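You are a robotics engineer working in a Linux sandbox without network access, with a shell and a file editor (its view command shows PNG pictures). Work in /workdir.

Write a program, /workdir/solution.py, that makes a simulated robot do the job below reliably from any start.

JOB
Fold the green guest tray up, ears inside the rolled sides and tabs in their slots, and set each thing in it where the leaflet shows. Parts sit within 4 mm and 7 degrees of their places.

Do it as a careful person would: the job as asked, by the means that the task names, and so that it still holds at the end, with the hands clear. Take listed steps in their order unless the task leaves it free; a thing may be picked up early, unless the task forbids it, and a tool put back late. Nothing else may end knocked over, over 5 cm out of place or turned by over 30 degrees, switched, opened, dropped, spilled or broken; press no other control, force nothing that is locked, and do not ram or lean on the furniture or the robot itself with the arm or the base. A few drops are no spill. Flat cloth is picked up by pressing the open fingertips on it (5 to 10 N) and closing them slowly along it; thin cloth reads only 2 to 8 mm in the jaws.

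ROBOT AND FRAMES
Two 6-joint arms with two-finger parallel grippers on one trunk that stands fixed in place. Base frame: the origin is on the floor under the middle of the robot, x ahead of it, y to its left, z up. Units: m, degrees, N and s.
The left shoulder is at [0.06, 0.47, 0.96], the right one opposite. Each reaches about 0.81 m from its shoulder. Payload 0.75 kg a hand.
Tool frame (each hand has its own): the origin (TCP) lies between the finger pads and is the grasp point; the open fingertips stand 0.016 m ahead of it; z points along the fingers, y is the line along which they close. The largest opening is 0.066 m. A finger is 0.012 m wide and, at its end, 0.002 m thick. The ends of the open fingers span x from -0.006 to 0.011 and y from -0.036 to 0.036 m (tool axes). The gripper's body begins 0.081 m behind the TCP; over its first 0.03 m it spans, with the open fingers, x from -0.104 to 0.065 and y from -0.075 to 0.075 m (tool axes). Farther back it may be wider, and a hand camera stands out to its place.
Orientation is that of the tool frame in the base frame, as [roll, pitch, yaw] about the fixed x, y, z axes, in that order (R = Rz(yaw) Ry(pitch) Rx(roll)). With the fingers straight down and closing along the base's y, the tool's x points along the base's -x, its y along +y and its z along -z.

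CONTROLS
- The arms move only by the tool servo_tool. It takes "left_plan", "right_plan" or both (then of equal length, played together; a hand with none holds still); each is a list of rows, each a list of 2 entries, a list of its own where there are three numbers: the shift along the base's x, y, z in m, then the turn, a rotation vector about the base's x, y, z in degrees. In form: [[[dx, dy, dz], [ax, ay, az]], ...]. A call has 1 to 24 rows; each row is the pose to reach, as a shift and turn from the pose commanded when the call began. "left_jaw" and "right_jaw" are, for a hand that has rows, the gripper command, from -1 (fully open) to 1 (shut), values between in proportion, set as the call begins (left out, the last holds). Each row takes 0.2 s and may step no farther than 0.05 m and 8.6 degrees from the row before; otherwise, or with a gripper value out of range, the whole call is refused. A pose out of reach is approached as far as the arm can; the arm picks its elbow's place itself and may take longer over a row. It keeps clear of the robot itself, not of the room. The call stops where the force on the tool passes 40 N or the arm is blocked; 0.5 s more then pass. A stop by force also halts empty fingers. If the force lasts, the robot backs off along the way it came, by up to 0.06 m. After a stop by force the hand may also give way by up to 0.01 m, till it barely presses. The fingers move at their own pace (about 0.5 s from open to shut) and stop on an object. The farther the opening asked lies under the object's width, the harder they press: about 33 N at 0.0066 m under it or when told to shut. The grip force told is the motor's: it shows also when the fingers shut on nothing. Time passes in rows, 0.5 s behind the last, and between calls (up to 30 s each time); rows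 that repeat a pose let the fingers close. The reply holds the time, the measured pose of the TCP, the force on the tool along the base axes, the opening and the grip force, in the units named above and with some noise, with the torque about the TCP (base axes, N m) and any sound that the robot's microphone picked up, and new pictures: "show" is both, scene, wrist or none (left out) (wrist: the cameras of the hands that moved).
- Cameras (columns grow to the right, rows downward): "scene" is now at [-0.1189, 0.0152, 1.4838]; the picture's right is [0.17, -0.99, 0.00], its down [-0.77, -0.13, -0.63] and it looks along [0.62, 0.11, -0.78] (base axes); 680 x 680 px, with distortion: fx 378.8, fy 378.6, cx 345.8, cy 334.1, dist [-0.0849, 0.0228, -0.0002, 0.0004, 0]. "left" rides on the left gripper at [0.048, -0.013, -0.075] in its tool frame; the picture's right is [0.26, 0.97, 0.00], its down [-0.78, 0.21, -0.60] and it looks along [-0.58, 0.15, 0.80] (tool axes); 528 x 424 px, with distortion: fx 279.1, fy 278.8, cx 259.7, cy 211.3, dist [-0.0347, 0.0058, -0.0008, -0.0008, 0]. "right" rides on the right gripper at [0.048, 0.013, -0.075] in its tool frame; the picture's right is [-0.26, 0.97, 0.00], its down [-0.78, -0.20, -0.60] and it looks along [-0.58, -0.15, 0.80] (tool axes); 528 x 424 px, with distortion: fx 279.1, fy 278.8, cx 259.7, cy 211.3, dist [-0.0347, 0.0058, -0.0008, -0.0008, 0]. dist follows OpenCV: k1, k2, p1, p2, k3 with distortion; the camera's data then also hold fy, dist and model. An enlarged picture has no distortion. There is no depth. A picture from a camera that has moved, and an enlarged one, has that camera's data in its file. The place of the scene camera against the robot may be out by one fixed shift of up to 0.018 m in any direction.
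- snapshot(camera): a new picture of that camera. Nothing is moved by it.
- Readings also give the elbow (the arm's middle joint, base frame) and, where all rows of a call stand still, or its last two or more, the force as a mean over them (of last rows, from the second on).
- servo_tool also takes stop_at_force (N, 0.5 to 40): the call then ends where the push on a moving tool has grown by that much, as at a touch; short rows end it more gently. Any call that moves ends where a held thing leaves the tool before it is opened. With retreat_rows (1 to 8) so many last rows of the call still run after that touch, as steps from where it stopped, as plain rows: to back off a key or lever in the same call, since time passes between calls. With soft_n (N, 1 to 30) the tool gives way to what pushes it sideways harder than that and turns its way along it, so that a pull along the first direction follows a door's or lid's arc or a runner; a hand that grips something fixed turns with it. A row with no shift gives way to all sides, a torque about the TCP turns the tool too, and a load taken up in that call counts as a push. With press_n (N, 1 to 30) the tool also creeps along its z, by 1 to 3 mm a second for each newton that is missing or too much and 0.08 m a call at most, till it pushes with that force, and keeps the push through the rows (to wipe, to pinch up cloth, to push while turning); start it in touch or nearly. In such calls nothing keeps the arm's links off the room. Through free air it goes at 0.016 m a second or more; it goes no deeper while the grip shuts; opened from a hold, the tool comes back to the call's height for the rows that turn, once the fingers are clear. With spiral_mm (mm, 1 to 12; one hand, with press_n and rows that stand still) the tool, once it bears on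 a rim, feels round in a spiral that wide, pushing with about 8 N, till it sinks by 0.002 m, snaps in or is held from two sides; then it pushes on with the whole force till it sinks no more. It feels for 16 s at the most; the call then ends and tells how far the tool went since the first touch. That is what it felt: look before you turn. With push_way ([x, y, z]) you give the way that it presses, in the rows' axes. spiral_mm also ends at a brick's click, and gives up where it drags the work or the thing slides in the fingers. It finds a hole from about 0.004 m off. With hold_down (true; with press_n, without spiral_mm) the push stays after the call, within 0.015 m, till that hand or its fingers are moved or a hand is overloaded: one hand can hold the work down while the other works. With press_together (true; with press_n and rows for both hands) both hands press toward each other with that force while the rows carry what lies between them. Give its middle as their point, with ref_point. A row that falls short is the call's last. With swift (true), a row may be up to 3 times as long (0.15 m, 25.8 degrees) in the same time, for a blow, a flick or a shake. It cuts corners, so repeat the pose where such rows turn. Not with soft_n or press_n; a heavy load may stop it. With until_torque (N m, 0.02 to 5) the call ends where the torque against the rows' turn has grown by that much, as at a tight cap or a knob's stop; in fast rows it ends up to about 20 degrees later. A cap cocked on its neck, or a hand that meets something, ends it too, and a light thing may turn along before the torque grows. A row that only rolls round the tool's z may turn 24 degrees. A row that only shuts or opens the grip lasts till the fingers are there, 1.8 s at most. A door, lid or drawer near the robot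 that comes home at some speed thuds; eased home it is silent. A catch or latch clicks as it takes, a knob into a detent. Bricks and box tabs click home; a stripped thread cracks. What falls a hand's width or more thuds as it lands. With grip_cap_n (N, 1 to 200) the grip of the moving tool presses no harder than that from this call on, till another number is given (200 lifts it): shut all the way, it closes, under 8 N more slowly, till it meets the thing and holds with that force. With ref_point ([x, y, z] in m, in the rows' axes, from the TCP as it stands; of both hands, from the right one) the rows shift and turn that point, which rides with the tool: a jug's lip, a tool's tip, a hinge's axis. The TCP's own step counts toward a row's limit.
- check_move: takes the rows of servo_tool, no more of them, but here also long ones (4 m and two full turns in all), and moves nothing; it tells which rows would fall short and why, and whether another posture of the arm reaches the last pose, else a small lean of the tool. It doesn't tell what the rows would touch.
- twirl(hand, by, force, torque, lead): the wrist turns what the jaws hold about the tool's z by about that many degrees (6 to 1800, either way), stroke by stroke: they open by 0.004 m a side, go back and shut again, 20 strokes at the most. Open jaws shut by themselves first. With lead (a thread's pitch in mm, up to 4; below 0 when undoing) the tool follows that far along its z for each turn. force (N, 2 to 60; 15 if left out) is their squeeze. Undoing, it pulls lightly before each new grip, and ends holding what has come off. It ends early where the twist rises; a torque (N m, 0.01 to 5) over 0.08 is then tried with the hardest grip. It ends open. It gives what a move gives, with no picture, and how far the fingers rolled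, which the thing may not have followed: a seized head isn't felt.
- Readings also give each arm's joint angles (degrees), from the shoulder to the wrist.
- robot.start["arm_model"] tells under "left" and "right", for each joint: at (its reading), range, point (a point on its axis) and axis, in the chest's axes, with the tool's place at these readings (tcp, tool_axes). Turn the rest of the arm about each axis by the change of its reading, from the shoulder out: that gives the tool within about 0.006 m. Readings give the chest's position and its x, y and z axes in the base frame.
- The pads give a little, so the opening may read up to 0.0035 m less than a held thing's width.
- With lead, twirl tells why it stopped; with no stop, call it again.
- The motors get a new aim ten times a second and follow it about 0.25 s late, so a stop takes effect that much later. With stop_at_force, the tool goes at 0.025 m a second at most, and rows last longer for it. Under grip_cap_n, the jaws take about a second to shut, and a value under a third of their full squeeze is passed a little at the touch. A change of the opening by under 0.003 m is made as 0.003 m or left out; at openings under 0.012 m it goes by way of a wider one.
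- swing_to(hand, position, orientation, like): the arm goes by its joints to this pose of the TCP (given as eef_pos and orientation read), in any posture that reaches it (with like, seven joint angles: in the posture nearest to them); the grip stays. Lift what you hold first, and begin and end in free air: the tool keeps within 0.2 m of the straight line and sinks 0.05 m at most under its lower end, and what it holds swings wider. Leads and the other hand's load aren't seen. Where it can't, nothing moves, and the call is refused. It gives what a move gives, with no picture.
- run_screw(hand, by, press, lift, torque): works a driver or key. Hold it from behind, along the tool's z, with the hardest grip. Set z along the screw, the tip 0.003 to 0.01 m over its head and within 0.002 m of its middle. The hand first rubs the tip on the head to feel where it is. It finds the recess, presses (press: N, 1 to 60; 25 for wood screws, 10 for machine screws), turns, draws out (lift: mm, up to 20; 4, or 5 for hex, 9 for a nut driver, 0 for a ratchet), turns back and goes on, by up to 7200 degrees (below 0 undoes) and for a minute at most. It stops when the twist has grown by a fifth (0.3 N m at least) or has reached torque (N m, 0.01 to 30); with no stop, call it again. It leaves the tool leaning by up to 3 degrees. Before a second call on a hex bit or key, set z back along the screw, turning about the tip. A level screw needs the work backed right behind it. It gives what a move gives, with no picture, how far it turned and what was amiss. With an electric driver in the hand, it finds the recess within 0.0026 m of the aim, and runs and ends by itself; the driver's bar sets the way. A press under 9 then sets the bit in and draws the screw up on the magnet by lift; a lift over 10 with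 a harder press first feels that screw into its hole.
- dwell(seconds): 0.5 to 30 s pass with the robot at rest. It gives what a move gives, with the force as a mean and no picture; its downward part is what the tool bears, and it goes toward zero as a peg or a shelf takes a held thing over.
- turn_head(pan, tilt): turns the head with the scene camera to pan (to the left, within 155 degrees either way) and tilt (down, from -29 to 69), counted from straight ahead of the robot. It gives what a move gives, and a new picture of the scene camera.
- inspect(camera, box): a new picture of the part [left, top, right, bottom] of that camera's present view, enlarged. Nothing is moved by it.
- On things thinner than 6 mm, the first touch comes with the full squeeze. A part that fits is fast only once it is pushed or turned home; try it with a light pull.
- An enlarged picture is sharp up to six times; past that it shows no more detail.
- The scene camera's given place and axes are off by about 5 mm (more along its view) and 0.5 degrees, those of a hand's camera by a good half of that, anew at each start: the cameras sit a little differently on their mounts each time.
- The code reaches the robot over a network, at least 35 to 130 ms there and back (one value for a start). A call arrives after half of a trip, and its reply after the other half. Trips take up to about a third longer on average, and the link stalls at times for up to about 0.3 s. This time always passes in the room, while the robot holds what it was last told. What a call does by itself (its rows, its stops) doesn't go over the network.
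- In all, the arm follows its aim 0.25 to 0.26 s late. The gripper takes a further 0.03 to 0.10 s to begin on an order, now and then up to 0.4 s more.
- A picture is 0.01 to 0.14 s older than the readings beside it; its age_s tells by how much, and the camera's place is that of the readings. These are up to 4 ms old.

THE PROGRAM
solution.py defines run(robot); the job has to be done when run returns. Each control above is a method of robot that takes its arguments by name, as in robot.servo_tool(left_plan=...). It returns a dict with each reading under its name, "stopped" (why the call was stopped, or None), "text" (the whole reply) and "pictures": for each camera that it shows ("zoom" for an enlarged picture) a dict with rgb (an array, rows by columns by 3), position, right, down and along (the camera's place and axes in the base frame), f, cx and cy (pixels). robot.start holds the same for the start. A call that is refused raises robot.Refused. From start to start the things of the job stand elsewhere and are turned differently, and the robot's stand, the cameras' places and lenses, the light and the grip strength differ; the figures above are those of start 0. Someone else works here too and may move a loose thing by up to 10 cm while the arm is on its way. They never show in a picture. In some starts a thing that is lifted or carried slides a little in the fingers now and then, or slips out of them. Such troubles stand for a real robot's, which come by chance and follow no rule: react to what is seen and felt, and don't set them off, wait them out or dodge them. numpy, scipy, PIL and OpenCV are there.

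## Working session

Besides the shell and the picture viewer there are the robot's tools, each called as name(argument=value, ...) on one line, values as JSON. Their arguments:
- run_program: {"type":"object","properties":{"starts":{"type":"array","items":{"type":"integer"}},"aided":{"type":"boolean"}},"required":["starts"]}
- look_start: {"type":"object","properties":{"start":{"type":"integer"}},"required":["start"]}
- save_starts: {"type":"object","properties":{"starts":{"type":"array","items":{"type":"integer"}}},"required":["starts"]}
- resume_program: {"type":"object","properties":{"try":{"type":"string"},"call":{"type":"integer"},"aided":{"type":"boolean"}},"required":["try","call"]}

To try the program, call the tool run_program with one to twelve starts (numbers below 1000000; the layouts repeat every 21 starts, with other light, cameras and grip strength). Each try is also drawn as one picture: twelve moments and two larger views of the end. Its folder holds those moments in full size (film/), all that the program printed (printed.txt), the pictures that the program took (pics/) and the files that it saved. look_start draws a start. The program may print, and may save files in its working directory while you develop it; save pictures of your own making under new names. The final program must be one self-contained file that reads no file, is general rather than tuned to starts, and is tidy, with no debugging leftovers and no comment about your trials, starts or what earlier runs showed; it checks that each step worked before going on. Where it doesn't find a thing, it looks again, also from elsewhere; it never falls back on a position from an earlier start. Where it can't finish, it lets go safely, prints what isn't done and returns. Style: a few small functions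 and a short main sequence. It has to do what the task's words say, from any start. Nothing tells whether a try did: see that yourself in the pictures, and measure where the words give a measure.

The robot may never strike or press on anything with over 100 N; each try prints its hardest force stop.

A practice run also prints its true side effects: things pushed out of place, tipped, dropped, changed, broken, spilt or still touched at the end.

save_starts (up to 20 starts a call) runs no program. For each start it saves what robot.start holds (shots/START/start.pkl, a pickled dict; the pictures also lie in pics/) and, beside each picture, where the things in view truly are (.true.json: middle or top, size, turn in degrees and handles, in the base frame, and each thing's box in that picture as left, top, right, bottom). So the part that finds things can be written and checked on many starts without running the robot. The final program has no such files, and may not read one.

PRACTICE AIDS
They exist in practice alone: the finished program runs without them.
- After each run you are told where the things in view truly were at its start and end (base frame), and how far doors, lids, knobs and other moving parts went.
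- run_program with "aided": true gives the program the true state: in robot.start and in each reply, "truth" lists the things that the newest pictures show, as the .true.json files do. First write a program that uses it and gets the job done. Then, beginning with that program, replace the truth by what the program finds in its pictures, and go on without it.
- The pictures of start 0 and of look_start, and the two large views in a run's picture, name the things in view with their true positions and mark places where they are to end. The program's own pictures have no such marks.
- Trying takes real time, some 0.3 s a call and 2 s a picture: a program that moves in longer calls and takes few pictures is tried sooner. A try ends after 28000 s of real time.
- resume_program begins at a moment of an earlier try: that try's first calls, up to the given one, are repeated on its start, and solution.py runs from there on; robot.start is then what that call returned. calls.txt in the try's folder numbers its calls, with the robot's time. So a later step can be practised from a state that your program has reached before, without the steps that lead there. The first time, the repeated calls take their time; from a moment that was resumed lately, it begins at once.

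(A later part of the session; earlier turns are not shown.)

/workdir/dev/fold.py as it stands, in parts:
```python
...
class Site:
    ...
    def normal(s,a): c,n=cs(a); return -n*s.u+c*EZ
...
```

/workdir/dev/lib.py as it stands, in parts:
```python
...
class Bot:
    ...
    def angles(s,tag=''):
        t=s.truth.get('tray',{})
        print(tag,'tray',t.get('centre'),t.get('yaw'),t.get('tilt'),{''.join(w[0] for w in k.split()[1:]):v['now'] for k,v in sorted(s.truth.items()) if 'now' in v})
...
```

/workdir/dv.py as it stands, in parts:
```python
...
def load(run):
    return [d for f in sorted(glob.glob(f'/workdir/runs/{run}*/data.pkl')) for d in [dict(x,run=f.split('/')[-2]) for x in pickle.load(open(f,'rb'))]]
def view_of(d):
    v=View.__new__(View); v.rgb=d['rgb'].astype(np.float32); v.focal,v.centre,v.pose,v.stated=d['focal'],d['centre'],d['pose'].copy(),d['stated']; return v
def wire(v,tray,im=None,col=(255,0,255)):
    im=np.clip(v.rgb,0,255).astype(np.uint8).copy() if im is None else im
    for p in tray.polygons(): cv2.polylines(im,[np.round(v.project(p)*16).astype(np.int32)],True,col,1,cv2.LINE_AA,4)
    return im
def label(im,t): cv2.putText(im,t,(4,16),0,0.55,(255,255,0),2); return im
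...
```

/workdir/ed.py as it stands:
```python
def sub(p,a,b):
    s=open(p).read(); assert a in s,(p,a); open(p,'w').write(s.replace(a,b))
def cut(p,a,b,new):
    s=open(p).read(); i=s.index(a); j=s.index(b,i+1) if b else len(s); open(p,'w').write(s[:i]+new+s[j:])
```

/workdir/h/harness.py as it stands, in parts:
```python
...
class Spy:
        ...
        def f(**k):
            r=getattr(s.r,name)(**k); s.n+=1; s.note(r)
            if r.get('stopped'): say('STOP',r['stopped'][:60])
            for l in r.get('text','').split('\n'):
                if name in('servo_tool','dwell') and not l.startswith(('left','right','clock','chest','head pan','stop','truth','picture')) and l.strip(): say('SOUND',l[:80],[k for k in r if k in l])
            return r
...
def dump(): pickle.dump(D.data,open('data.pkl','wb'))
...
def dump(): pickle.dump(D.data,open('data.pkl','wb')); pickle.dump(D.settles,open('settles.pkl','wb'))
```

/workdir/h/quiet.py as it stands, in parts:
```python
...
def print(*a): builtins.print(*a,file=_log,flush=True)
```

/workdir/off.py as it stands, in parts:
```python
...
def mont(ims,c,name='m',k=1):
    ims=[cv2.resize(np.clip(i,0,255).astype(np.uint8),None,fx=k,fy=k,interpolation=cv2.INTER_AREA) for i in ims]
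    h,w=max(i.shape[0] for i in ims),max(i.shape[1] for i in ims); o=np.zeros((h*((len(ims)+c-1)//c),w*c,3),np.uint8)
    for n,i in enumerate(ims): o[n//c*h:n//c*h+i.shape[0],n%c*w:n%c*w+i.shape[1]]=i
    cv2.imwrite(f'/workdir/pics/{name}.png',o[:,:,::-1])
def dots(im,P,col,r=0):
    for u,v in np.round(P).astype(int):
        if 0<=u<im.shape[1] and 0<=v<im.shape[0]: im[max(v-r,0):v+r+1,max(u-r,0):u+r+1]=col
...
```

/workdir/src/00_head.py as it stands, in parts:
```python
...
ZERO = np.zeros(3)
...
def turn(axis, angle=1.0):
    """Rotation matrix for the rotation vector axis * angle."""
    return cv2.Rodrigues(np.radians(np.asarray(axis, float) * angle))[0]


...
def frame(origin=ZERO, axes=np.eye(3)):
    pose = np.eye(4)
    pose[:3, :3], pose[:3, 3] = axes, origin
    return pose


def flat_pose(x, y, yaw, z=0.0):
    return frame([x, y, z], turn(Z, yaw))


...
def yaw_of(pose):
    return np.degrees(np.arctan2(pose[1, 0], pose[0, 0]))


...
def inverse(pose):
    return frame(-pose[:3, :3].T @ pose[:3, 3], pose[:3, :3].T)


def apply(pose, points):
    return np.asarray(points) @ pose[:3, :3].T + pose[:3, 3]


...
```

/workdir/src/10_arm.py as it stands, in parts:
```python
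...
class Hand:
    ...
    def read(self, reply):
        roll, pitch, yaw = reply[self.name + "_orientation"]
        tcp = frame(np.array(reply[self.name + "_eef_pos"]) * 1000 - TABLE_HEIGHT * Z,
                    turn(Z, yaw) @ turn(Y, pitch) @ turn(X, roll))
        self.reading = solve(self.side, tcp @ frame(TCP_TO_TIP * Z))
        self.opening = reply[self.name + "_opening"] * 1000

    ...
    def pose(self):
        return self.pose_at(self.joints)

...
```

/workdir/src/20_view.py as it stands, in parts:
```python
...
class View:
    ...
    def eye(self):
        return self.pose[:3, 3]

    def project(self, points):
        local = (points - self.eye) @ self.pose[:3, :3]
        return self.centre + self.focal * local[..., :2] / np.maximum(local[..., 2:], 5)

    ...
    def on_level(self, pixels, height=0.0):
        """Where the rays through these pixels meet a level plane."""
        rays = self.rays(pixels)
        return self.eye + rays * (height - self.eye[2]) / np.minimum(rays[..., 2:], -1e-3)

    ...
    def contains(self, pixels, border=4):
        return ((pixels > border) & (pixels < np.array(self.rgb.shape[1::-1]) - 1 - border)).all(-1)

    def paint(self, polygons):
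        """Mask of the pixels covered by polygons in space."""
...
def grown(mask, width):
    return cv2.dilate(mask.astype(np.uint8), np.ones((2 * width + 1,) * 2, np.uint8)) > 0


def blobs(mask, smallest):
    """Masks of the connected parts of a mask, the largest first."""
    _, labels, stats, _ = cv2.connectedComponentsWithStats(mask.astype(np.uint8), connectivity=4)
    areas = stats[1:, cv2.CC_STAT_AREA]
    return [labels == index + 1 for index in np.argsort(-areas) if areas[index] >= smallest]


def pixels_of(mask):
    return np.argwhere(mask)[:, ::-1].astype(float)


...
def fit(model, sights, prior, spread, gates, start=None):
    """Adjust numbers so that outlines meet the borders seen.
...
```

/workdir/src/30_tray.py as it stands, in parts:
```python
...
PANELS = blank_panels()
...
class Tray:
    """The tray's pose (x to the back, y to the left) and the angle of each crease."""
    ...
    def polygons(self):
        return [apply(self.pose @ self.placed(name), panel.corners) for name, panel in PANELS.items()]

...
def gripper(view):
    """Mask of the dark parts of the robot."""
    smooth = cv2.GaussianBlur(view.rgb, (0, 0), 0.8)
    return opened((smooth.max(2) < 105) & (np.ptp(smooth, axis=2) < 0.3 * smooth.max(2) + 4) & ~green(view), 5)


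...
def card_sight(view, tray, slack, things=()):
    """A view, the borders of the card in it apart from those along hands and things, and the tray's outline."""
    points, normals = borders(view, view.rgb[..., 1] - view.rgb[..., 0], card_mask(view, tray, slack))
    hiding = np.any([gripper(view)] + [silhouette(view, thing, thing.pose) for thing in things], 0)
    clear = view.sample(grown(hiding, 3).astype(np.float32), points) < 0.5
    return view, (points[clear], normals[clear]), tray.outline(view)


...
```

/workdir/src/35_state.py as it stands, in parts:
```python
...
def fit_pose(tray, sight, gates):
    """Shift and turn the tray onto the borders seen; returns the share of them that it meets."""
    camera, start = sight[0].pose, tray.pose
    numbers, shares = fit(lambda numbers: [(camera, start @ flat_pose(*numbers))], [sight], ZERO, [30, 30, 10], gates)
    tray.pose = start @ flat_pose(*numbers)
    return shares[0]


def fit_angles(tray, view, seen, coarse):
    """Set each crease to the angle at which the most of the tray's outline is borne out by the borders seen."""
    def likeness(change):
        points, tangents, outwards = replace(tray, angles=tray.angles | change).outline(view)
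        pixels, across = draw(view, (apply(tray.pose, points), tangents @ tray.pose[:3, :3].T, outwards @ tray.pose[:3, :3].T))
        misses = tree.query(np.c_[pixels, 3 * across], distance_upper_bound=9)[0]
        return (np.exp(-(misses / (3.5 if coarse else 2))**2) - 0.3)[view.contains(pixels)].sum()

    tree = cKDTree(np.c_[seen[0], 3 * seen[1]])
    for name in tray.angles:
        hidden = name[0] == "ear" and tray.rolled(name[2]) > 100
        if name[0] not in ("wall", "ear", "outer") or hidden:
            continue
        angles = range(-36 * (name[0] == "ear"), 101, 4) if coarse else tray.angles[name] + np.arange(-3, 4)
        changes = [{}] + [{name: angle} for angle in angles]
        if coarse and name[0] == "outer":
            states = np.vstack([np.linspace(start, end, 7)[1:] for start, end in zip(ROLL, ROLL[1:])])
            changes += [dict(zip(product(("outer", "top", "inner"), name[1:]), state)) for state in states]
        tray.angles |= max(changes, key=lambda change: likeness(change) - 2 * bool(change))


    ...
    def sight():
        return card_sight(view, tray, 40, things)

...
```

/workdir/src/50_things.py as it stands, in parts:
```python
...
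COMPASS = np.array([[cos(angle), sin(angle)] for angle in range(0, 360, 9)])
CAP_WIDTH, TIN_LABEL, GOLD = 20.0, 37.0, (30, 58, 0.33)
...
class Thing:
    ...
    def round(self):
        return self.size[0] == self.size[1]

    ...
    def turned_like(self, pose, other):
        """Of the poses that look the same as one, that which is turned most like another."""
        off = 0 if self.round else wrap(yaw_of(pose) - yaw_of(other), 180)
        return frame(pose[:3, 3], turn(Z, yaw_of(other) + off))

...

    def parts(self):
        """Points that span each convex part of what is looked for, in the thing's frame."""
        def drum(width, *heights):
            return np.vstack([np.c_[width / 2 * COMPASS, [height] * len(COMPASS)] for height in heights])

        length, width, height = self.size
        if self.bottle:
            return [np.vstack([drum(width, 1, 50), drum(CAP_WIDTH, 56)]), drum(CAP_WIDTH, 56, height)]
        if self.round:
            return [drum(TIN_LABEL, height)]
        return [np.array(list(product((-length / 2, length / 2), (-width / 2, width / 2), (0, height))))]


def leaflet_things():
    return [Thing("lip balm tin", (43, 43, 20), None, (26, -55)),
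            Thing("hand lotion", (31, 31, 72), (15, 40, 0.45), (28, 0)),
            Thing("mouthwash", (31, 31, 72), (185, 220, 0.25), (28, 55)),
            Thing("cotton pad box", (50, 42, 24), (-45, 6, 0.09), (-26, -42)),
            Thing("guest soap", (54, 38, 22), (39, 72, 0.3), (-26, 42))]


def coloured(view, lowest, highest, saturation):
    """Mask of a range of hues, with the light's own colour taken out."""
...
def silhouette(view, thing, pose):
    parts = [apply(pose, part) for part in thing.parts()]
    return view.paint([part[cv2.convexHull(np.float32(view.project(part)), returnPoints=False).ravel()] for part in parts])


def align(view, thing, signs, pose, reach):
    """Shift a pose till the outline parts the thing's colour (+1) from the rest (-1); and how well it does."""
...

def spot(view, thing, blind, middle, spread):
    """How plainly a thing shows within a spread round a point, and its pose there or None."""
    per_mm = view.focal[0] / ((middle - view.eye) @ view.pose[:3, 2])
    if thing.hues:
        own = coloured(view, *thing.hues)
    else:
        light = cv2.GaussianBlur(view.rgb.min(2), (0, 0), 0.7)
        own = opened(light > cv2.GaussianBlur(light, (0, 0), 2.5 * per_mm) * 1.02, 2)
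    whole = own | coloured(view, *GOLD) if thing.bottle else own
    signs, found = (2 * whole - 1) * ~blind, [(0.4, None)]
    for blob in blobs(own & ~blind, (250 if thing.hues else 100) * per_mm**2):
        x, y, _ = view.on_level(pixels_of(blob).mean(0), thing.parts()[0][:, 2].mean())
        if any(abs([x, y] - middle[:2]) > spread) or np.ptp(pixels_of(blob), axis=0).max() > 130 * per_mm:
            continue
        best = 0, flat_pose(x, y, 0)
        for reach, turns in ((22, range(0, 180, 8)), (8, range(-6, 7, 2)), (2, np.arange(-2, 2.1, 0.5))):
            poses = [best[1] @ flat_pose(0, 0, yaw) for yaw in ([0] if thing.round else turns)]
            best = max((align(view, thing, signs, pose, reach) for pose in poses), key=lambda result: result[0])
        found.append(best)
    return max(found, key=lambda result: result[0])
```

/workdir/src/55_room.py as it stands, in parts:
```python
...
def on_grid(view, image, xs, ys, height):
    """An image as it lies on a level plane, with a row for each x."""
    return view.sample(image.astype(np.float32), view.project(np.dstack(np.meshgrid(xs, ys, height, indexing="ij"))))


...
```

View /workdir/pics/m.png

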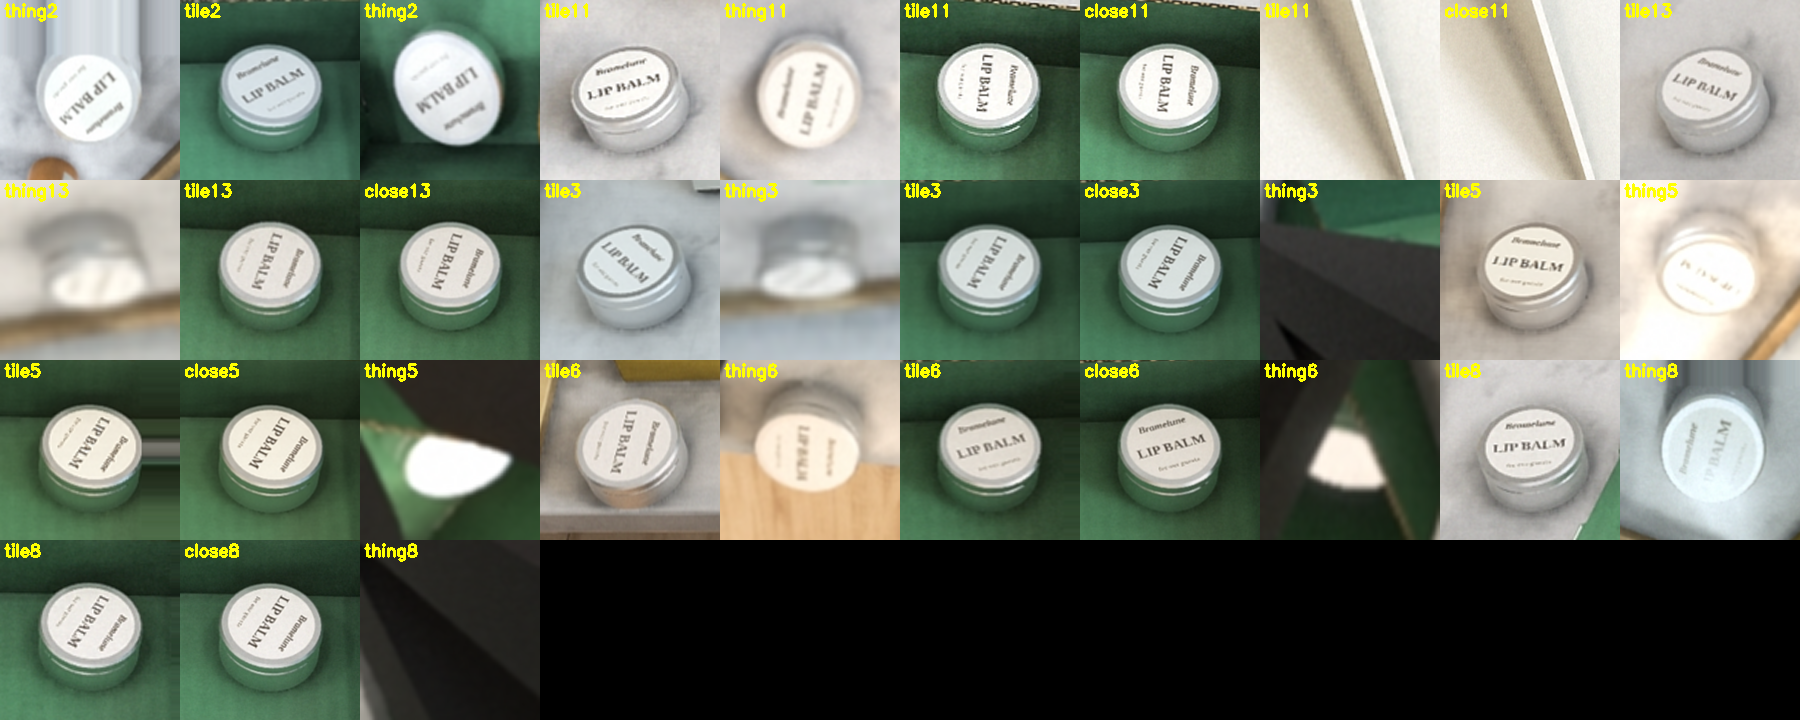

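```bash
cd /workdir && cat > t39.py <<'EOF'
exec(open('dv.py').read())
D=load('064')+load('065')
def tin_scores(view,blind,middle,spread,h=20,eps=0.004,sig=1.2):
    xs,ys=(np.arange(-spread-22,spread+22,0.5)+middle[k] for k in (0,1))
    light=cv2.GaussianBlur(np.log(on_grid(view,view.rgb.min(2),xs,ys,h)+10),(0,0),sig)
    slopes=np.array(np.gradient(light)); slopes*=(on_grid(view,blind,xs,ys,h)==0)/(np.linalg.norm(slopes,axis=0)+eps)
    grid=np.mgrid[-21:21.1:0.5,-21:21.1:0.5]; r=np.linalg.norm(grid,axis=0)+1e-6
    ring=np.exp(-((r-R)/0.6)**2); k=-grid/r*ring/ring.sum()
    sc=sum(cv2.matchTemplate(np.float32(s),np.float32(q),cv2.TM_CCORR) for s,q in zip(slopes,k))
    return sc,xs[42:-42],ys[42:-42]
seen=set()
R=float(sys.argv[1])
for d in D:
    if d['kind'] not in('tile','close','thing') or 'lip balm tin' not in d['things']: continue
    if d['kind']=='thing' and d['extra'][1]!='lip balm tin': continue
    P=d['things']['lip balm tin']; v=view_of(d); p=P[:3,3]+15*Z
    if not v.contains(v.project(p),30): continue
    key=(d['run'],d['kind'],tuple((p[:2]//30)))
    if key in seen: continue
    seen.add(key); t0=time.time()
    mid=v.on_level(np.array([340.,340]),20) if d['kind']!='thing' else p
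    sc,xs,ys=tin_scores(v,np.zeros(v.rgb.shape[:2],bool),mid,230 if d['kind']!='thing' else 40,20+P[2,3])
    near=(np.abs(xs-p[0])<8)[:,None]&(np.abs(ys-p[1])<8)[None]
    i,j=np.unravel_index((sc*near).argmax(),sc.shape); a,b=np.unravel_index((sc*~near).argmax(),sc.shape)
    print(d['run'],d['kind'],'%.2f'%sc[i,j],np.array([xs[i],ys[j]])-p[:2],'false %.2f'%sc[a,b],xs[a].round(),ys[b].round(),'%.1fs'%(time.time()-t0))
EOF
python3 t39.py 18.5
cat > t40.py <<'EOF'
exec(open('dv.py').read())
D=[d for d in load('064')+load('065') if d['kind']=='hover']
def one(i):
    d=D[i]; rng=np.random.default_rng(i); v=view_of(d); T=Tray(*d['tray']); t=Tray(d['belief'][0]@flat_pose(*rng.normal(0,[2,2,0.7])),dict(d['belief'][1])); t0=time.time()
    things=leaflet_things()
    for th in things: th.pose=d['things'].get(th.name)
    things=[th for th in things if th.pose is not None]
    for gates in ((30,20,12,7),(5,3,2)):
        s=card_sight(v,t,30,things); share=fit_pose(t,s,gates)
    e=inverse(T.pose)@t.pose
    return '%d %s %s %s n%d sh %.2f e %s %.1f  moved %s dang %.0f %.1fs'%(i,d['run'],d['tag'],d['extra'],len(s[1][0]),share,e[:2,3].round(1),yaw_of(e),(inverse(T.pose)@d['belief'][0])[:2,3].round(1),max(abs(T.angles[k]-t.angles[k]) for k in PANELS),time.time()-t0),np.r_[e[:2,3],yaw_of(e),share]
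from multiprocessing import Pool
with Pool(2) as p: R=p.map(one,range(len(D)))
for s,e in R:
    if np.abs(e[:2]).max()>2 or abs(e[2])>1 or e[3]<0.5: print(s)
E=np.array([r[1] for r in R]); print(len(R),np.percentile(E,[0,5,25,50,75,95,100],axis=0))
EOF
python3 t40.py
```

```text
064_start2 thing 0.90 [2.5 0.5] false 0.62 468.0 245.0 0.0s
064_start2 tile 0.93 [ 0.19 -0.53] false 0.65 441.0 -57.0 0.3s
065_start11 tile 0.92 [-0.96  0.82] false 0.57 462.0 357.0 0.2s
065_start11 thing 0.88 [-1.5  3. ] false 0.40 449.0 401.0 0.0s
065_start11 tile 0.91 [0.24 0.74] false 0.59 385.0 6.0 0.3s
065_start11 close 0.91 [-0.1   0.63] false 0.57 380.0 6.0 0.3s
065_start11 tile 0.03 [-177.27 -223.71] false 0.43 313.0 105.0 0.2s
065_start11 close 0.00 [-218.11 -162.82] false 0.46 205.0 84.0 0.2s
065_start13 tile 0.90 [-1.4   0.02] false 0.59 440.0 296.0 0.3s
065_start13 thing 0.80 [-3.   1.5] false 0.63 414.0 341.0 0.0s
065_start13 tile 0.90 [1.19 0.33] false 0.59 392.0 -9.0 0.2s
065_start13 close 0.91 [ 0.94 -0.21] false 0.57 396.0 -11.0 0.3s
065_start3 tile 0.92 [ 0.71 -0.6 ] false 0.59 655.0 75.0 0.3s
065_start3 tile 0.95 [-0.2   0.15] false 0.62 431.0 -53.0 0.2s
065_start3 close 0.95 [-0.22 -0.11] false 0.61 429.0 -52.0 0.3s
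065_start5 tile 0.93 [ 0.49 -0.58] false 0.53 403.0 193.0 0.3s
065_start5 tile 0.94 [-0.12 -0.57] false 0.62 409.0 -83.0 0.3s
065_start5 close 0.94 [-0.52 -0.52] false 0.61 407.0 -81.0 0.3s
065_start6 tile 0.90 [1.55 0.37] false 0.65 577.0 246.0 0.2s
065_start6 thing 0.73 [0. 0.] false 0.46 316.0 220.0 0.0s
065_start6 tile 0.90 [-0.02  0.43] false 0.68 391.0 -76.0 0.3s
065_start6 close 0.91 [0.18 0.3 ] false 0.68 391.0 -76.0 0.2s
065_start8 tile 0.92 [-0.36 -0.87] false 0.57 617.0 -60.0 0.2s
065_start8 thing 0.36 [ 1.5 -5. ] false 0.49 460.0 226.0 0.0s
065_start8 tile 0.93 [ 0.33 -0.13] false 0.64 395.0 -73.0 0.2s
065_start8 close 0.93 [ 0.41 -0.01] false 0.63 394.0 -72.0 0.3s
2 064_start2 roll_end 1 left n547 sh 0.59 e [-1.6  2.9] -1.2  moved [-0.9  3. ] dang 3 0.2s
5 064_start2 carry lip balm tin left n533 sh 0.93 e [0.2 0.6] -1.0  moved [0. 0.] dang 0 0.2s
6 064_start2 carry lip balm tin left n523 sh 0.92 e [0.3 0.7] -1.1  moved [0. 0.] dang 0 0.2s
10 064_start2 carry mouthwash left n382 sh 0.70 e [-0.5  0.3] -1.0  moved [0. 0.] dang 0 0.2s
11 064_start2 carry mouthwash left n394 sh 0.51 e [ 7.3 -0.7] 3.6  moved [0. 0.] dang 0 0.2s
20 065_start11 fold_wall -1 right n504 sh 0.87 e [0.  4.1] 0.5  moved [0. 0.] dang 0 0.2s
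23 065_start11 fold_wall -1 right n532 sh 0.86 e [-0.3  4. ] -0.1  moved [ 0.7 -1.2] dang 0 0.2s
25 065_start11 crease_back_wall right n638 sh 0.87 e [-1.   2.6] 0.3  moved [0. 0.] dang 0 0.2s
27 065_start11 fold_wall 1 right n529 sh 0.74 e [ -0.7 -24.3] 0.3  moved [0. 0.] dang 0 0.2s
38 065_start11 crease_end -1 right n575 sh 0.89 e [-2.7  1.7] 0.7  moved [0. 0.] dang 0 0.2s
41 065_start11 roll_end -1 left n519 sh 0.95 e [-0.8 -3.5] 0.2  moved [0. 0.] dang 0 0.2s
42 065_start11 roll_end -1 right n650 sh 0.83 e [-3.3  0.8] 0.5  moved [ 2.3 -2.8] dang 3 0.2s
44 065_start11 carry hand lotion left n11 sh 0.00 e [66.9  0. ] -25.8  moved [64.2  1.1] dang 0 0.2s
69 065_start13 roll_end -1 right n638 sh 0.72 e [-2.9  1.3] 0.8  moved [ 3.2 -3.8] dang 3 0.2s
71 065_start13 carry hand lotion left n0 sh 0.00 e [2.1 1.1] -1.1  moved [2.  0.1] dang 0 0.2s
75 065_start3 slide left n756 sh 0.96 e [-1.6 -2.7] -0.0  moved [0. 0.] dang 0 0.3s
76 065_start3 fold_wall -1 left n580 sh 0.98 e [-1.6 -2.3] -0.0  moved [0. 0.] dang 0 0.2s
86 065_start3 fold_ear 1 1 left n493 sh 0.65 e [-2.4 -1. ] 1.0  moved [3.2 3.8] dang 5 0.2s
90 065_start3 fold_ear 1 -1 right n716 sh 0.73 e [-2.6  1.5] -0.4  moved [ 1.9 -1.1] dang 4 0.2s
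92 065_start3 shift left n704 sh 0.91 e [-1.1 -2.6] -0.5  moved [0. 0.] dang 0 0.2s
95 065_start3 roll_end 1 left n562 sh 0.62 e [-5.6 -0.3] 0.6  moved [3.1 2.9] dang 5 0.2s
97 065_start3 roll_end -1 right n697 sh 0.87 e [-2.1  1.8] -0.2  moved [-1. -1.] dang 3 0.2s
113 065_start5 fold_ear -1 1 right n542 sh 0.92 e [-0.6  2.1] -0.3  moved [0. 0.] dang 0 0.2s
115 065_start5 fold_ear 1 1 right n466 sh 0.70 e [-1.2  3. ] -0.8  moved [0. 0.] dang 0 0.3s
121 065_start5 fold_ear 1 -1 right n672 sh 0.70 e [-2.5  0. ] -0.3  moved [ 2.1 -2.9] dang 3 0.3s
125 065_start5 roll_end 1 left n801 sh 0.83 e [-2.1 -1.3] -0.8  moved [-1.  2.] dang 2 0.2s
130 065_start5 carry mouthwash right n407 sh 0.56 e [-3.3 -2.5] 0.2  moved [0. 0.] dang 0 0.3s
134 065_start6 slide right n779 sh 0.96 e [-0.1  2. ] 0.1  moved [0. 0.] dang 0 0.2s
135 065_start6 slide right n776 sh 0.96 e [-0.4  2.7] -0.1  moved [0. 0.] dang 0 0.3s
136 065_start6 fold_wall -1 right n586 sh 0.99 e [0.3 2.6] -0.6  moved [0. 0.] dang 0 0.2s
142 065_start6 fold_wall 1 right n550 sh 0.87 e [0.  2.8] -0.4  moved [ 0. -1.] dang 0 0.3s
145 065_start6 fold_ear 1 1 right n299 sh 0.91 e [1.  3.1] -0.9  moved [0. 0.] dang 0 0.2s
152 065_start6 crease_end -1 right n766 sh 0.93 e [-0.8  2.7] -0.3  moved [0. 0.] dang 0 0.2s
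153 065_start6 shift right n709 sh 0.90 e [-0.4  3.1] -0.6  moved [0. 0.] dang 0 0.2s
155 065_start6 roll_end 1 left n735 sh 0.55 e [-5.  -1.2] -0.2  moved [1. 2.] dang 6 0.2s
156 065_start6 carry guest soap left n0 sh 0.00 e [-0.4  0.1] -0.7  moved [0. 0.] dang 0 0.2s
159 065_start6 carry lip balm tin left n626 sh 0.49 e [-0.2  1.2] -0.9  moved [0. 0.] dang 0 0.2s
172 065_start8 fold_wall 1 left n622 sh 0.83 e [ 0.1 -2. ] -0.1  moved [0. 0.] dang 0 0.3s
185 065_start8 roll_end 1 left n693 sh 0.79 e [-3.2  0.6] 0.1  moved [2. 2.] dang 3 0.2s
193 [[ -5.56 -24.28 -25.77   0.  ]
 [ -2.2   -1.7   -0.93   0.58]
 [ -0.9   -0.45  -0.41   0.79]
 [ -0.4    0.06  -0.1    0.88]
 [  0.11   0.7    0.16   0.95]
 [  0.85   2.57   0.58   0.98]
 [ 66.94   4.12   3.63   1.  ]]
```

```bash
cd /workdir && cat > t41.py <<'EOF'
exec(open('dv.py').read())
D=[d for d in load('064')+load('065') if d['kind']=='hover']
ims=[]
for i in eval(sys.argv[1]):
    d=D[i]; v=view_of(d); T=Tray(*d['tray']); im=wire(v,T); s=card_sight(v,T,30,[]); dots(im,s[1][0],(255,255,0))
    ims.append(label(im,'%d %s'%(i,d['tag'])))
mont(ims,4,k=0.9)
EOF
python3 t41.py 11,27,95,155,20,145,156,159,130,41,42,2
```

```text
(no output)
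```

View /workdir/pics/m.png

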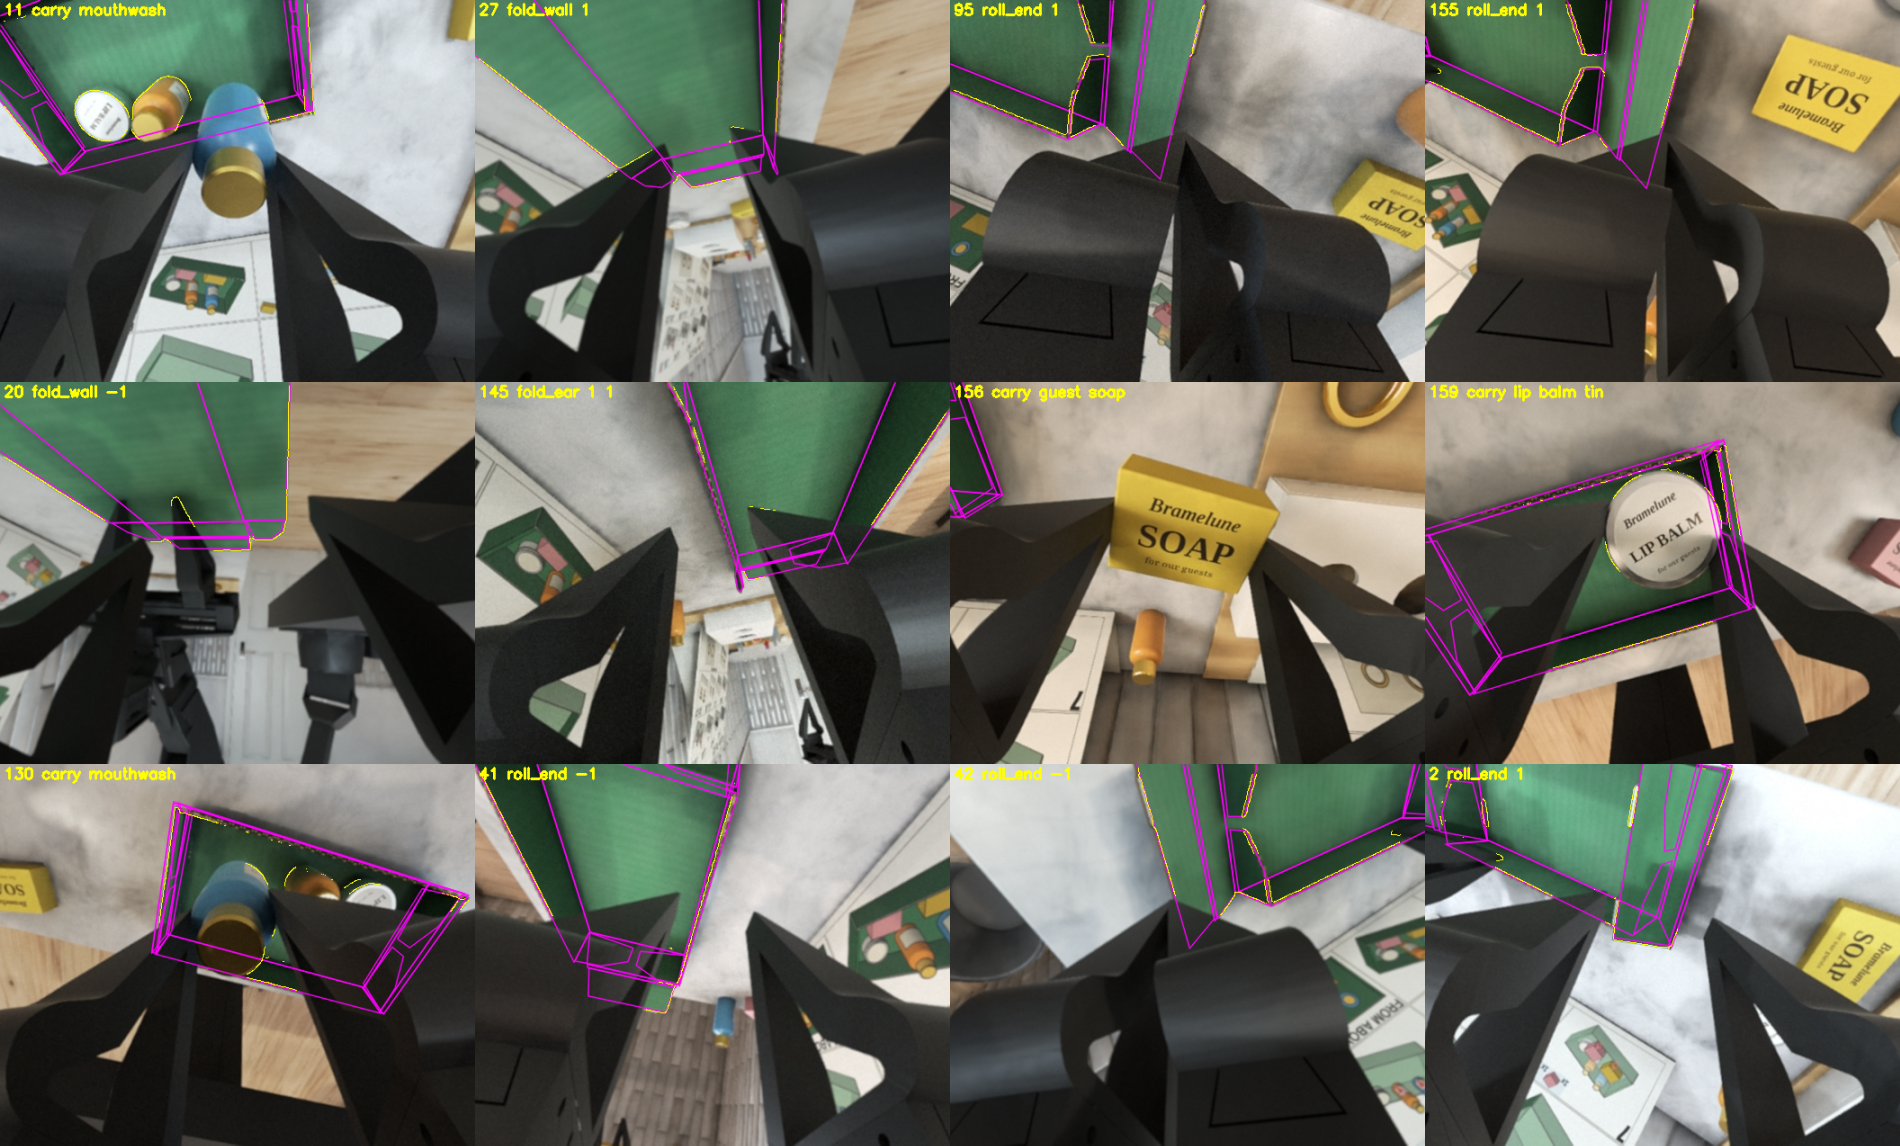

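```bash
cd /workdir && cat > e1.py <<'EOF'
from ed import *
p='src/35_state.py'
sub(p,"""    camera, start = sight[0].pose, tray.pose
    numbers, shares = fit(lambda numbers: [(camera, start @ flat_pose(*numbers))], [sight], ZERO, [30, 30, 10], gates)
""","""    camera, start, spread = sight[0].pose, tray.pose, gates[0] / np.array([3, 3, 8])
    numbers, shares = fit(lambda numbers: [(camera, start @ flat_pose(*numbers))], [sight], ZERO, spread, gates)
""")
sub(p,"""    for name in tray.angles:
        hidden""","""    for name in reversed(PANELS):
        hidden""")
p='src/50_things.py'
cut(p,'    def parts(self):','def leaflet_things','''    def parts(self):
        """Points that span each of its convex parts, in its own frame."""
        def drum(width, *heights):
            return np.vstack([np.c_[width / 2 * COMPASS, [height] * len(COMPASS)] for height in heights])

        length, width, height = self.size
        if self.bottle:
            return [np.vstack([drum(width, 1, 50), drum(CAP_WIDTH, 56)]), drum(CAP_WIDTH, 56, height)]
        if self.round:
            return [drum(width, 0, height)]
        return [np.array(list(product((-length / 2, length / 2), (-width / 2, width / 2), (0, height))))]


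''')
cut(p,'def spot(view',None,'''def spot_by_colour(view, thing, blind, middle, spread):
    per_mm = view.focal[0] / ((middle - view.eye) @ view.pose[:3, 2])
    own = coloured(view, *thing.hues)
    signs, found = (2 * (own | coloured(view, *GOLD) if thing.bottle else own) - 1) * ~blind, [(0, thing.pose)]
    for blob in blobs(own & ~blind, 250 * per_mm**2):
        x, y, _ = view.on_level(pixels_of(blob).mean(0), thing.parts()[0][:, 2].mean())
        if any(abs([x, y] - middle[:2]) > spread) or np.ptp(pixels_of(blob), axis=0).max() > 130 * per_mm:
            continue
        best = 0, flat_pose(x, y, 0, middle[2])
        for reach, turns in ((22, range(0, 180, 8)), (8, range(-6, 7, 2)), (2, np.arange(-2, 2.1, 0.5))):
            poses = [best[1] @ flat_pose(0, 0, yaw) for yaw in ([0] if thing.round else turns)]
            best = max((align(view, thing, signs, pose, reach) for pose in poses), key=lambda result: result[0])
        found.append(best)
    return max(found, key=lambda result: result[0])


def spot_by_label(view, tin, blind, middle, spread):
    """The tin mirrors what is round it, so it is found by the round edge of the white label on its lid."""
    xs, ys = np.arange(-spread - 21, spread + 21, 0.5) + middle[:2, None]
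    light, hidden = (on_grid(view, image, xs, ys, middle[2] + tin.size[2]) for image in (view.rgb.min(2), blind))
    slopes = np.array(np.gradient(cv2.GaussianBlur(np.log(light + 10), (0, 0), 1.2)))
    slopes *= (hidden == 0) / (np.linalg.norm(slopes, axis=0) + 0.004)
    offsets = np.mgrid[-21:21.1:0.5, -21:21.1:0.5].astype(np.float32)
    ring = np.exp(-((np.linalg.norm(offsets, axis=0) - TIN_LABEL / 2) / 0.6)**2)
    ring /= ring.sum()
    scores = sum(cv2.matchTemplate(slope, -ring * offset / (TIN_LABEL / 2), cv2.TM_CCORR) for slope, offset in zip(slopes, offsets))
    scores /= np.maximum(cv2.matchTemplate(np.float32(hidden == 0), ring, cv2.TM_CCORR), 0.6)
    row, column = np.unravel_index(scores.argmax(), scores.shape)
    return scores.max(), flat_pose(xs[row + 42], ys[column + 42], 0, middle[2])


def spot(view, thing, blind, middle, spread):
    """How plainly a thing shows within a spread round a point on its floor, up to 1, and its pose there."""
    blind = blind | ~view.contains(np.dstack(np.indices(blind.shape)[::-1]), 1)
    return (spot_by_colour if thing.hues else spot_by_label)(view, thing, blind, middle, spread)
''')
EOF
python3 e1.py && sed -i 's/for gates in ((30,20,12,7),(5,3,2)):/for gates in ((12,8,5,3,2),):/; s/^    things=leaflet_things()/    if max(abs(T.angles[k]-t.angles[k]) for k in PANELS)>1: t.angles.update({k:90 for k in PANELS if k[0]=="wall" and abs(T.angles[k]-90)<2.5 and abs(T.angles[k]-t.angles[k])>1})\n    things=leaflet_things()/' t40.py && python3 t40.py
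cat > t42.py <<'EOF'
exec(open('dv.py').read())
D=[d for d in load('064')+load('065') if d['kind'] in('tile','close','thing') and not(d['run'][-2:] in('11','13') and d['tag']=='carry hand lotion' and d['kind']!='thing' and d['tray'][1]['top',-1]>50)]
def blind_spots(view,tray,leaflet,board,things):
    sheet=apply(leaflet@frame(axes=turn(Y,21)),np.array([[0,-215,0],[0,215,0],[0,215,330],[0,-215,330]]))
    beyond=np.array([[200,board+4,0],[900,board+4,0],[900,board+500,0],[200,board+500,0]])
    walls=[p for n,p in zip(PANELS,tray.polygons()) if n==('wall',-1) and tray.angles[n]>30]
    return np.any([view.paint([sheet,beyond]+walls)]+[silhouette(view,t,t.pose) for t in things],0)
def one(i):
    d=D[i]; v=view_of(d); T=Tray(*d['tray']); things=leaflet_things(); out=[]
    for th in things: th.pose=d['things'].get(th.name)
    things=[th for th in things if th.pose is not None]
    for th in things:
        if d['kind']=='thing' and th.name!=d['extra'][1]: continue
        p=th.pose[:3,3]; vis=v.contains(v.project(apply(th.pose,np.vstack(th.parts())))).mean()
        near=[o for o in things if o is not th and np.linalg.norm(o.pose[:2,3]-v.eye[:2])<np.linalg.norm(p[:2]-v.eye[:2])]
        if d['kind']=='thing': bl=grown(gripper(v),2)|np.any([v.paint([])]+[silhouette(v,o,o.pose) for o in near],0); mid,spread=d['extra'][2][:3,3],25
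        else: bl=blind_spots(v,T,d['room'][2],d['room'][1],near); mid,spread=v.on_level(np.array([340.,340]),p[2]),260
        t0=time.time(); sc,P=spot(v,th,bl,mid,spread)
        e=inverse(th.pose)@th.turned_like(P,th.pose); e[:2,3]=(P[:2,3]-p[:2]) if sc>0 else 99
        out.append((i,d['run'],d['kind'],th.name,vis,sc,e[0,3],e[1,3],yaw_of(e),p[2]>1,time.time()-t0))
    return out
from multiprocessing import Pool
idx=[i for i,d in enumerate(D) if d['kind']!='tile' or i%3==0 or d['tag']=='start']
with Pool(2) as p: R=sum(p.map(one,idx),[])
pickle.dump(R,open('r42.pkl','wb'))
for kind in ('tile','close','thing'):
  for th in leaflet_things():
    r=np.array([x[4:] for x in R if x[2]==kind and x[3]==th.name],float)
    if not len(r): continue
    t=r[r[:,0]==1]; f=r[r[:,0]==0]
    print(kind,th.name,len(t),'score',np.percentile(t[:,1],[0,10,50]),'err',t[:,2:5].mean(0),np.abs(t[:,2:5]).max(0),'false',f[:,1].max() if len(f) else '', 't %.1f'%r[:,-1].mean())
for x in R:
    if x[4]==1 and (x[5]<0.7 or np.abs(x[6:8]).max()>2.5 or abs(x[8])>2.5): print(x[:4],np.array(x[4:]))
EOF
python3 t42.py
```

```text
2 064_start2 roll_end 1 left n547 sh 0.54 e [-0.3  3.2] -0.5  moved [-0.9  3. ] dang 2 0.1s
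6 064_start2 carry lip balm tin left n440 sh 0.97 e [0.3 0.7] -1.1  moved [0. 0.] dang 0 0.1s
10 064_start2 carry mouthwash left n304 sh 0.88 e [-0.5  0.3] -1.0  moved [0. 0.] dang 0 0.1s
14 064_start2 carry guest soap left n1032 sh 0.92 e [0.8 0.5] -1.0  moved [0. 0.] dang 0 0.1s
20 065_start11 fold_wall -1 right n504 sh 0.87 e [0. 4.] 0.6  moved [0. 0.] dang 0 0.1s
23 065_start11 fold_wall -1 right n532 sh 0.86 e [-0.3  3.7] -0.1  moved [ 0.7 -1.2] dang 0 0.1s
25 065_start11 crease_back_wall right n638 sh 0.87 e [-1.   2.4] 0.3  moved [0. 0.] dang 0 0.1s
26 065_start11 crease_back_wall left n989 sh 0.49 e [-2.4 -0. ] 1.2  moved [0. 0.] dang 0 0.1s
27 065_start11 fold_wall 1 right n529 sh 0.85 e [-0.9  2.4] 0.4  moved [0. 0.] dang 0 0.1s
38 065_start11 crease_end -1 right n575 sh 0.89 e [-2.7  1.7] 0.7  moved [0. 0.] dang 0 0.1s
41 065_start11 roll_end -1 left n519 sh 0.97 e [-0.8 -3.1] 0.2  moved [0. 0.] dang 0 0.1s
44 065_start11 carry hand lotion left n11 sh 0.00 e [66.9  0. ] -25.8  moved [64.2  1.1] dang 0 0.1s
55 065_start13 fold_ear -1 1 right n1163 sh 0.83 e [ 0.1 -2.1] 0.7  moved [0. 0.] dang 0 0.1s
58 065_start13 fold_ear 1 1 left n683 sh 0.37 e [2.4 1.5] -1.5  moved [3.9 4.1] dang 1 0.1s
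71 065_start13 carry hand lotion left n0 sh 0.00 e [2.1 1.1] -1.1  moved [2.  0.1] dang 0 0.1s
75 065_start3 slide left n756 sh 0.96 e [-1.6 -2.6] -0.0  moved [0. 0.] dang 0 0.1s
76 065_start3 fold_wall -1 left n580 sh 0.98 e [-1.6 -2. ] -0.0  moved [0. 0.] dang 0 0.1s
92 065_start3 shift left n704 sh 0.91 e [-1.1 -2.6] -0.5  moved [0. 0.] dang 0 0.1s
95 065_start3 roll_end 1 left n562 sh 0.94 e [-2.4 -0.3] 0.4  moved [3.1 2.9] dang 3 0.1s
97 065_start3 roll_end -1 right n697 sh 0.90 e [-2.   2.2] -0.2  moved [-1. -1.] dang 1 0.1s
108 065_start5 shift right n731 sh 0.56 e [1.4 0.7] 1.8  moved [0. 0.] dang 0 0.1s
113 065_start5 fold_ear -1 1 right n542 sh 0.92 e [-0.6  2.1] -0.3  moved [0. 0.] dang 0 0.1s
115 065_start5 fold_ear 1 1 right n451 sh 0.69 e [-1.2  2.5] -0.7  moved [0. 0.] dang 0 0.1s
130 065_start5 carry mouthwash right n385 sh 0.59 e [-3.3 -2.5] 0.2  moved [0. 0.] dang 0 0.1s
135 065_start6 slide right n776 sh 0.96 e [-0.4  2.6] -0.1  moved [0. 0.] dang 0 0.1s
136 065_start6 fold_wall -1 right n586 sh 0.99 e [0.3 2.2] -0.6  moved [0. 0.] dang 0 0.1s
142 065_start6 fold_wall 1 right n550 sh 0.87 e [0.  2.6] -0.4  moved [ 0. -1.] dang 0 0.1s
145 065_start6 fold_ear 1 1 right n299 sh 0.91 e [1.  2.9] -0.9  moved [0. 0.] dang 0 0.1s
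152 065_start6 crease_end -1 right n766 sh 0.94 e [-0.8  2.6] -0.3  moved [0. 0.] dang 0 0.1s
153 065_start6 shift right n709 sh 0.95 e [-0.4  3. ] -0.7  moved [0. 0.] dang 0 0.1s
156 065_start6 carry guest soap left n0 sh 0.00 e [-0.4  0.1] -0.7  moved [0. 0.] dang 0 0.1s
193 [[ -3.28  -3.11 -25.77   0.  ]
 [ -1.67  -1.66  -0.92   0.67]
 [ -0.83  -0.43  -0.4    0.84]
 [ -0.32   0.1   -0.1    0.89]
 [  0.1    0.72   0.18   0.95]
 [  0.81   2.38   0.59   0.98]
 [ 66.94   4.01   1.8    1.  ]]
tile lip balm tin 26 score [0.89 0.9  0.91] err [ 0.07 -0.    0.  ] [1.53 0.93 0.  ] false 0.6497299671173096 t 0.4
tile hand lotion 27 score [0.44 0.44 0.68] err [2.33 1.14 0.  ] [22.07 12.67  0.  ] false 0.0 t 0.3
tile mouthwash 24 score [0.61 0.68 0.71] err [-1.16 -0.52  0.  ] [2.82 1.66 0.  ] false 0.0 t 0.2
tile cotton pad box 23 score [0.82 0.87 0.92] err [-1.55 -0.25 -0.75] [2.44 1.71 1.7 ] false 0.2524857521057129 t 0.2
tile guest soap 24 score [0.84 0.85 0.89] err [-1.16 -0.96  0.31] [2.46 1.6  3.3 ] false 0.4591830372810364 t 0.4
close lip balm tin 24 score [0.91 0.91 0.93] err [ 0.07 -0.19  0.  ] [1.08 0.89 0.  ] false  t 0.4
close hand lotion 18 score [0.72 0.73 0.82] err [-1.11 -0.62  0.  ] [1.48 1.08 0.  ] false 0.0 t 0.3
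close mouthwash 14 score [0.72 0.72 0.73] err [-0.85 -0.7   0.  ] [1.17 1.39 0.  ] false 0.0 t 0.2
close cotton pad box 9 score [0.88 0.89 0.9 ] err [-2.11 -0.39 -0.93] [2.68 0.97 1.7 ] false 0.0 t 0.3
close guest soap 4 score [0.95 0.95 0.97] err [-1.37 -0.26 -0.54] [2.06 0.49 1.02] false 0.20625363290309906 t 0.4
thing lip balm tin 3 score [0.74 0.75 0.8 ] err [-1.5  1.5 -0. ] [3. 3. 0.] false  t 0.0
thing hand lotion 8 score [0.49 0.51 0.79] err [-0.43 -0.34  0.  ] [3.35 3.5  0.  ] false  t 0.1
thing mouthwash 9 score [0.46 0.49 0.63] err [-0.67 -0.99  0.  ] [3.19 6.24 0.  ] false  t 0.1
thing cotton pad box 6 score [0.77 0.82 0.92] err [-0.2  -0.15  0.22] [2.49 1.57 1.39] false  t 0.2
thing guest soap 8 score [0.92 0.92 0.94] err [ 1.24  0.88 -0.7 ] [2.92 1.45 1.61] false  t 0.2
(6, '064_start2', 'thing', 'hand lotion') [ 1.    0.49  1.56  0.47 -0.    0.    0.12]
(15, '064_start2', 'thing', 'mouthwash') [ 1.    0.63  0.79 -0.26  0.    1.    0.12]
(18, '064_start2', 'thing', 'mouthwash') [ 1.    0.5  -0.98 -3.14  0.    1.    0.12]
(24, '064_start2', 'thing', 'guest soap') [ 1.    0.94  2.92  0.13 -1.61  0.    0.17]
(30, '065_start11', 'tile', 'hand lotion') [ 1.    0.66 -2.02  0.05  0.    0.    0.25]
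(32, '065_start11', 'thing', 'mouthwash') [ 1.    0.63  1.65 -0.76 -0.    0.    0.12]
(33, '065_start11', 'tile', 'hand lotion') [ 1.    0.65 -1.97  0.05  0.    0.    0.26]
(36, '065_start11', 'tile', 'hand lotion') [ 1.    0.64 -1.92 -0.05  0.    0.    0.26]
(42, '065_start11', 'tile', 'hand lotion') [ 1.    0.64 -1.83  0.05  0.    0.    0.2 ]
(44, '065_start11', 'thing', 'lip balm tin') [ 1.    0.88 -1.5   3.   -0.    0.    0.02]
(45, '065_start11', 'tile', 'hand lotion') [ 1.    0.64 -1.66  0.05  0.    0.    0.21]
(50, '065_start13', 'tile', 'mouthwash') [ 1.    0.61  0.23 -0.34  0.    0.    0.2 ]
(51, '065_start13', 'thing', 'mouthwash') [1.   0.61 0.43 0.39 0.   0.   0.14]
(54, '065_start13', 'tile', 'hand lotion') [ 1.    0.7  -1.58 -0.63  0.    0.    0.25]
(57, '065_start13', 'tile', 'mouthwash') [ 1.    0.63 -0.49  0.19  0.    0.    0.19]
(60, '065_start13', 'thing', 'lip balm tin') [ 1.    0.8  -3.    1.5  -0.    0.    0.02]
(64, '065_start13', 'thing', 'hand lotion') [ 1.    0.83 -3.35  0.7   0.    0.    0.11]
(66, '065_start3', 'tile', 'hand lotion') [ 1.    0.44 22.   12.66 -0.    0.    0.31]
(67, '065_start3', 'tile', 'mouthwash') [ 1.    0.68 -2.28  0.24  0.    0.    0.25]
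(69, '065_start3', 'tile', 'hand lotion') [ 1.    0.44 22.01 12.66 -0.    0.    0.21]
(69, '065_start3', 'tile', 'guest soap') [ 1.    0.84 -0.98 -1.35  3.3   0.    0.26]
(72, '065_start3', 'tile', 'mouthwash') [ 1.    0.71 -2.82 -1.38  0.    0.    0.22]
(75, '065_start3', 'tile', 'hand lotion') [ 1.    0.44 22.   12.67 -0.    0.    0.25]
(78, '065_start3', 'tile', 'hand lotion') [ 1.    0.44 22.07 12.6  -0.    0.    0.27]
(81, '065_start3', 'thing', 'hand lotion') [ 1.    0.52 -1.21  0.98 -0.    0.    0.15]
(92, '065_start3', 'close', 'cotton pad box') [ 1.    0.89 -2.68  0.19 -0.7   1.    0.36]
(97, '065_start5', 'tile', 'hand lotion') [ 1.    0.68 -0.41 -1.97 -0.    0.    0.21]
(98, '065_start5', 'tile', 'mouthwash') [ 1.    0.68 -1.5  -0.77  0.    0.    0.25]
(102, '065_start5', 'tile', 'hand lotion') [ 1.    0.68 -0.44 -2.01 -0.    0.    0.2 ]
(105, '065_start5', 'tile', 'mouthwash') [ 1.    0.7  -1.58 -0.67  0.    0.    0.31]
(108, '065_start5', 'tile', 'mouthwash') [ 1.    0.69 -1.57 -0.75  0.    0.    0.26]
(114, '065_start5', 'thing', 'mouthwash') [ 1.    0.7  -2.93 -1.74  0.    0.    0.16]
(120, '065_start5', 'tile', 'mouthwash') [ 1.    0.7  -0.71 -1.66  0.    1.    0.26]
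(123, '065_start5', 'tile', 'mouthwash') [ 1.    0.68 -0.66 -1.58  0.    1.    0.26]
(143, '065_start6', 'thing', 'hand lotion') [ 1.    0.56  2.52 -3.5   0.    0.    0.14]
(147, '065_start6', 'thing', 'mouthwash') [ 1.    0.46 -3.19 -6.24  0.    0.    0.14]
(163, '065_start8', 'tile', 'hand lotion') [ 1.    0.68 -1.21 -1.22 -0.    0.    0.24]
(164, '065_start8', 'tile', 'mouthwash') [ 1.    0.68 -1.12 -0.3  -0.    0.    0.24]
(165, '065_start8', 'tile', 'hand lotion') [ 1.    0.67 -1.24 -1.16 -0.    0.    0.27]
(174, '065_start8', 'tile', 'hand lotion') [ 1.    0.69 -1.43  0.11 -0.    1.    0.26]
(183, '065_start8', 'tile', 'hand lotion') [ 1.    0.68 -1.46 -0.26 -0.    1.    0.54]
(186, '065_start8', 'tile', 'hand lotion') [ 1.    0.68 -1.4  -0.03 -0.    1.    0.29]
```

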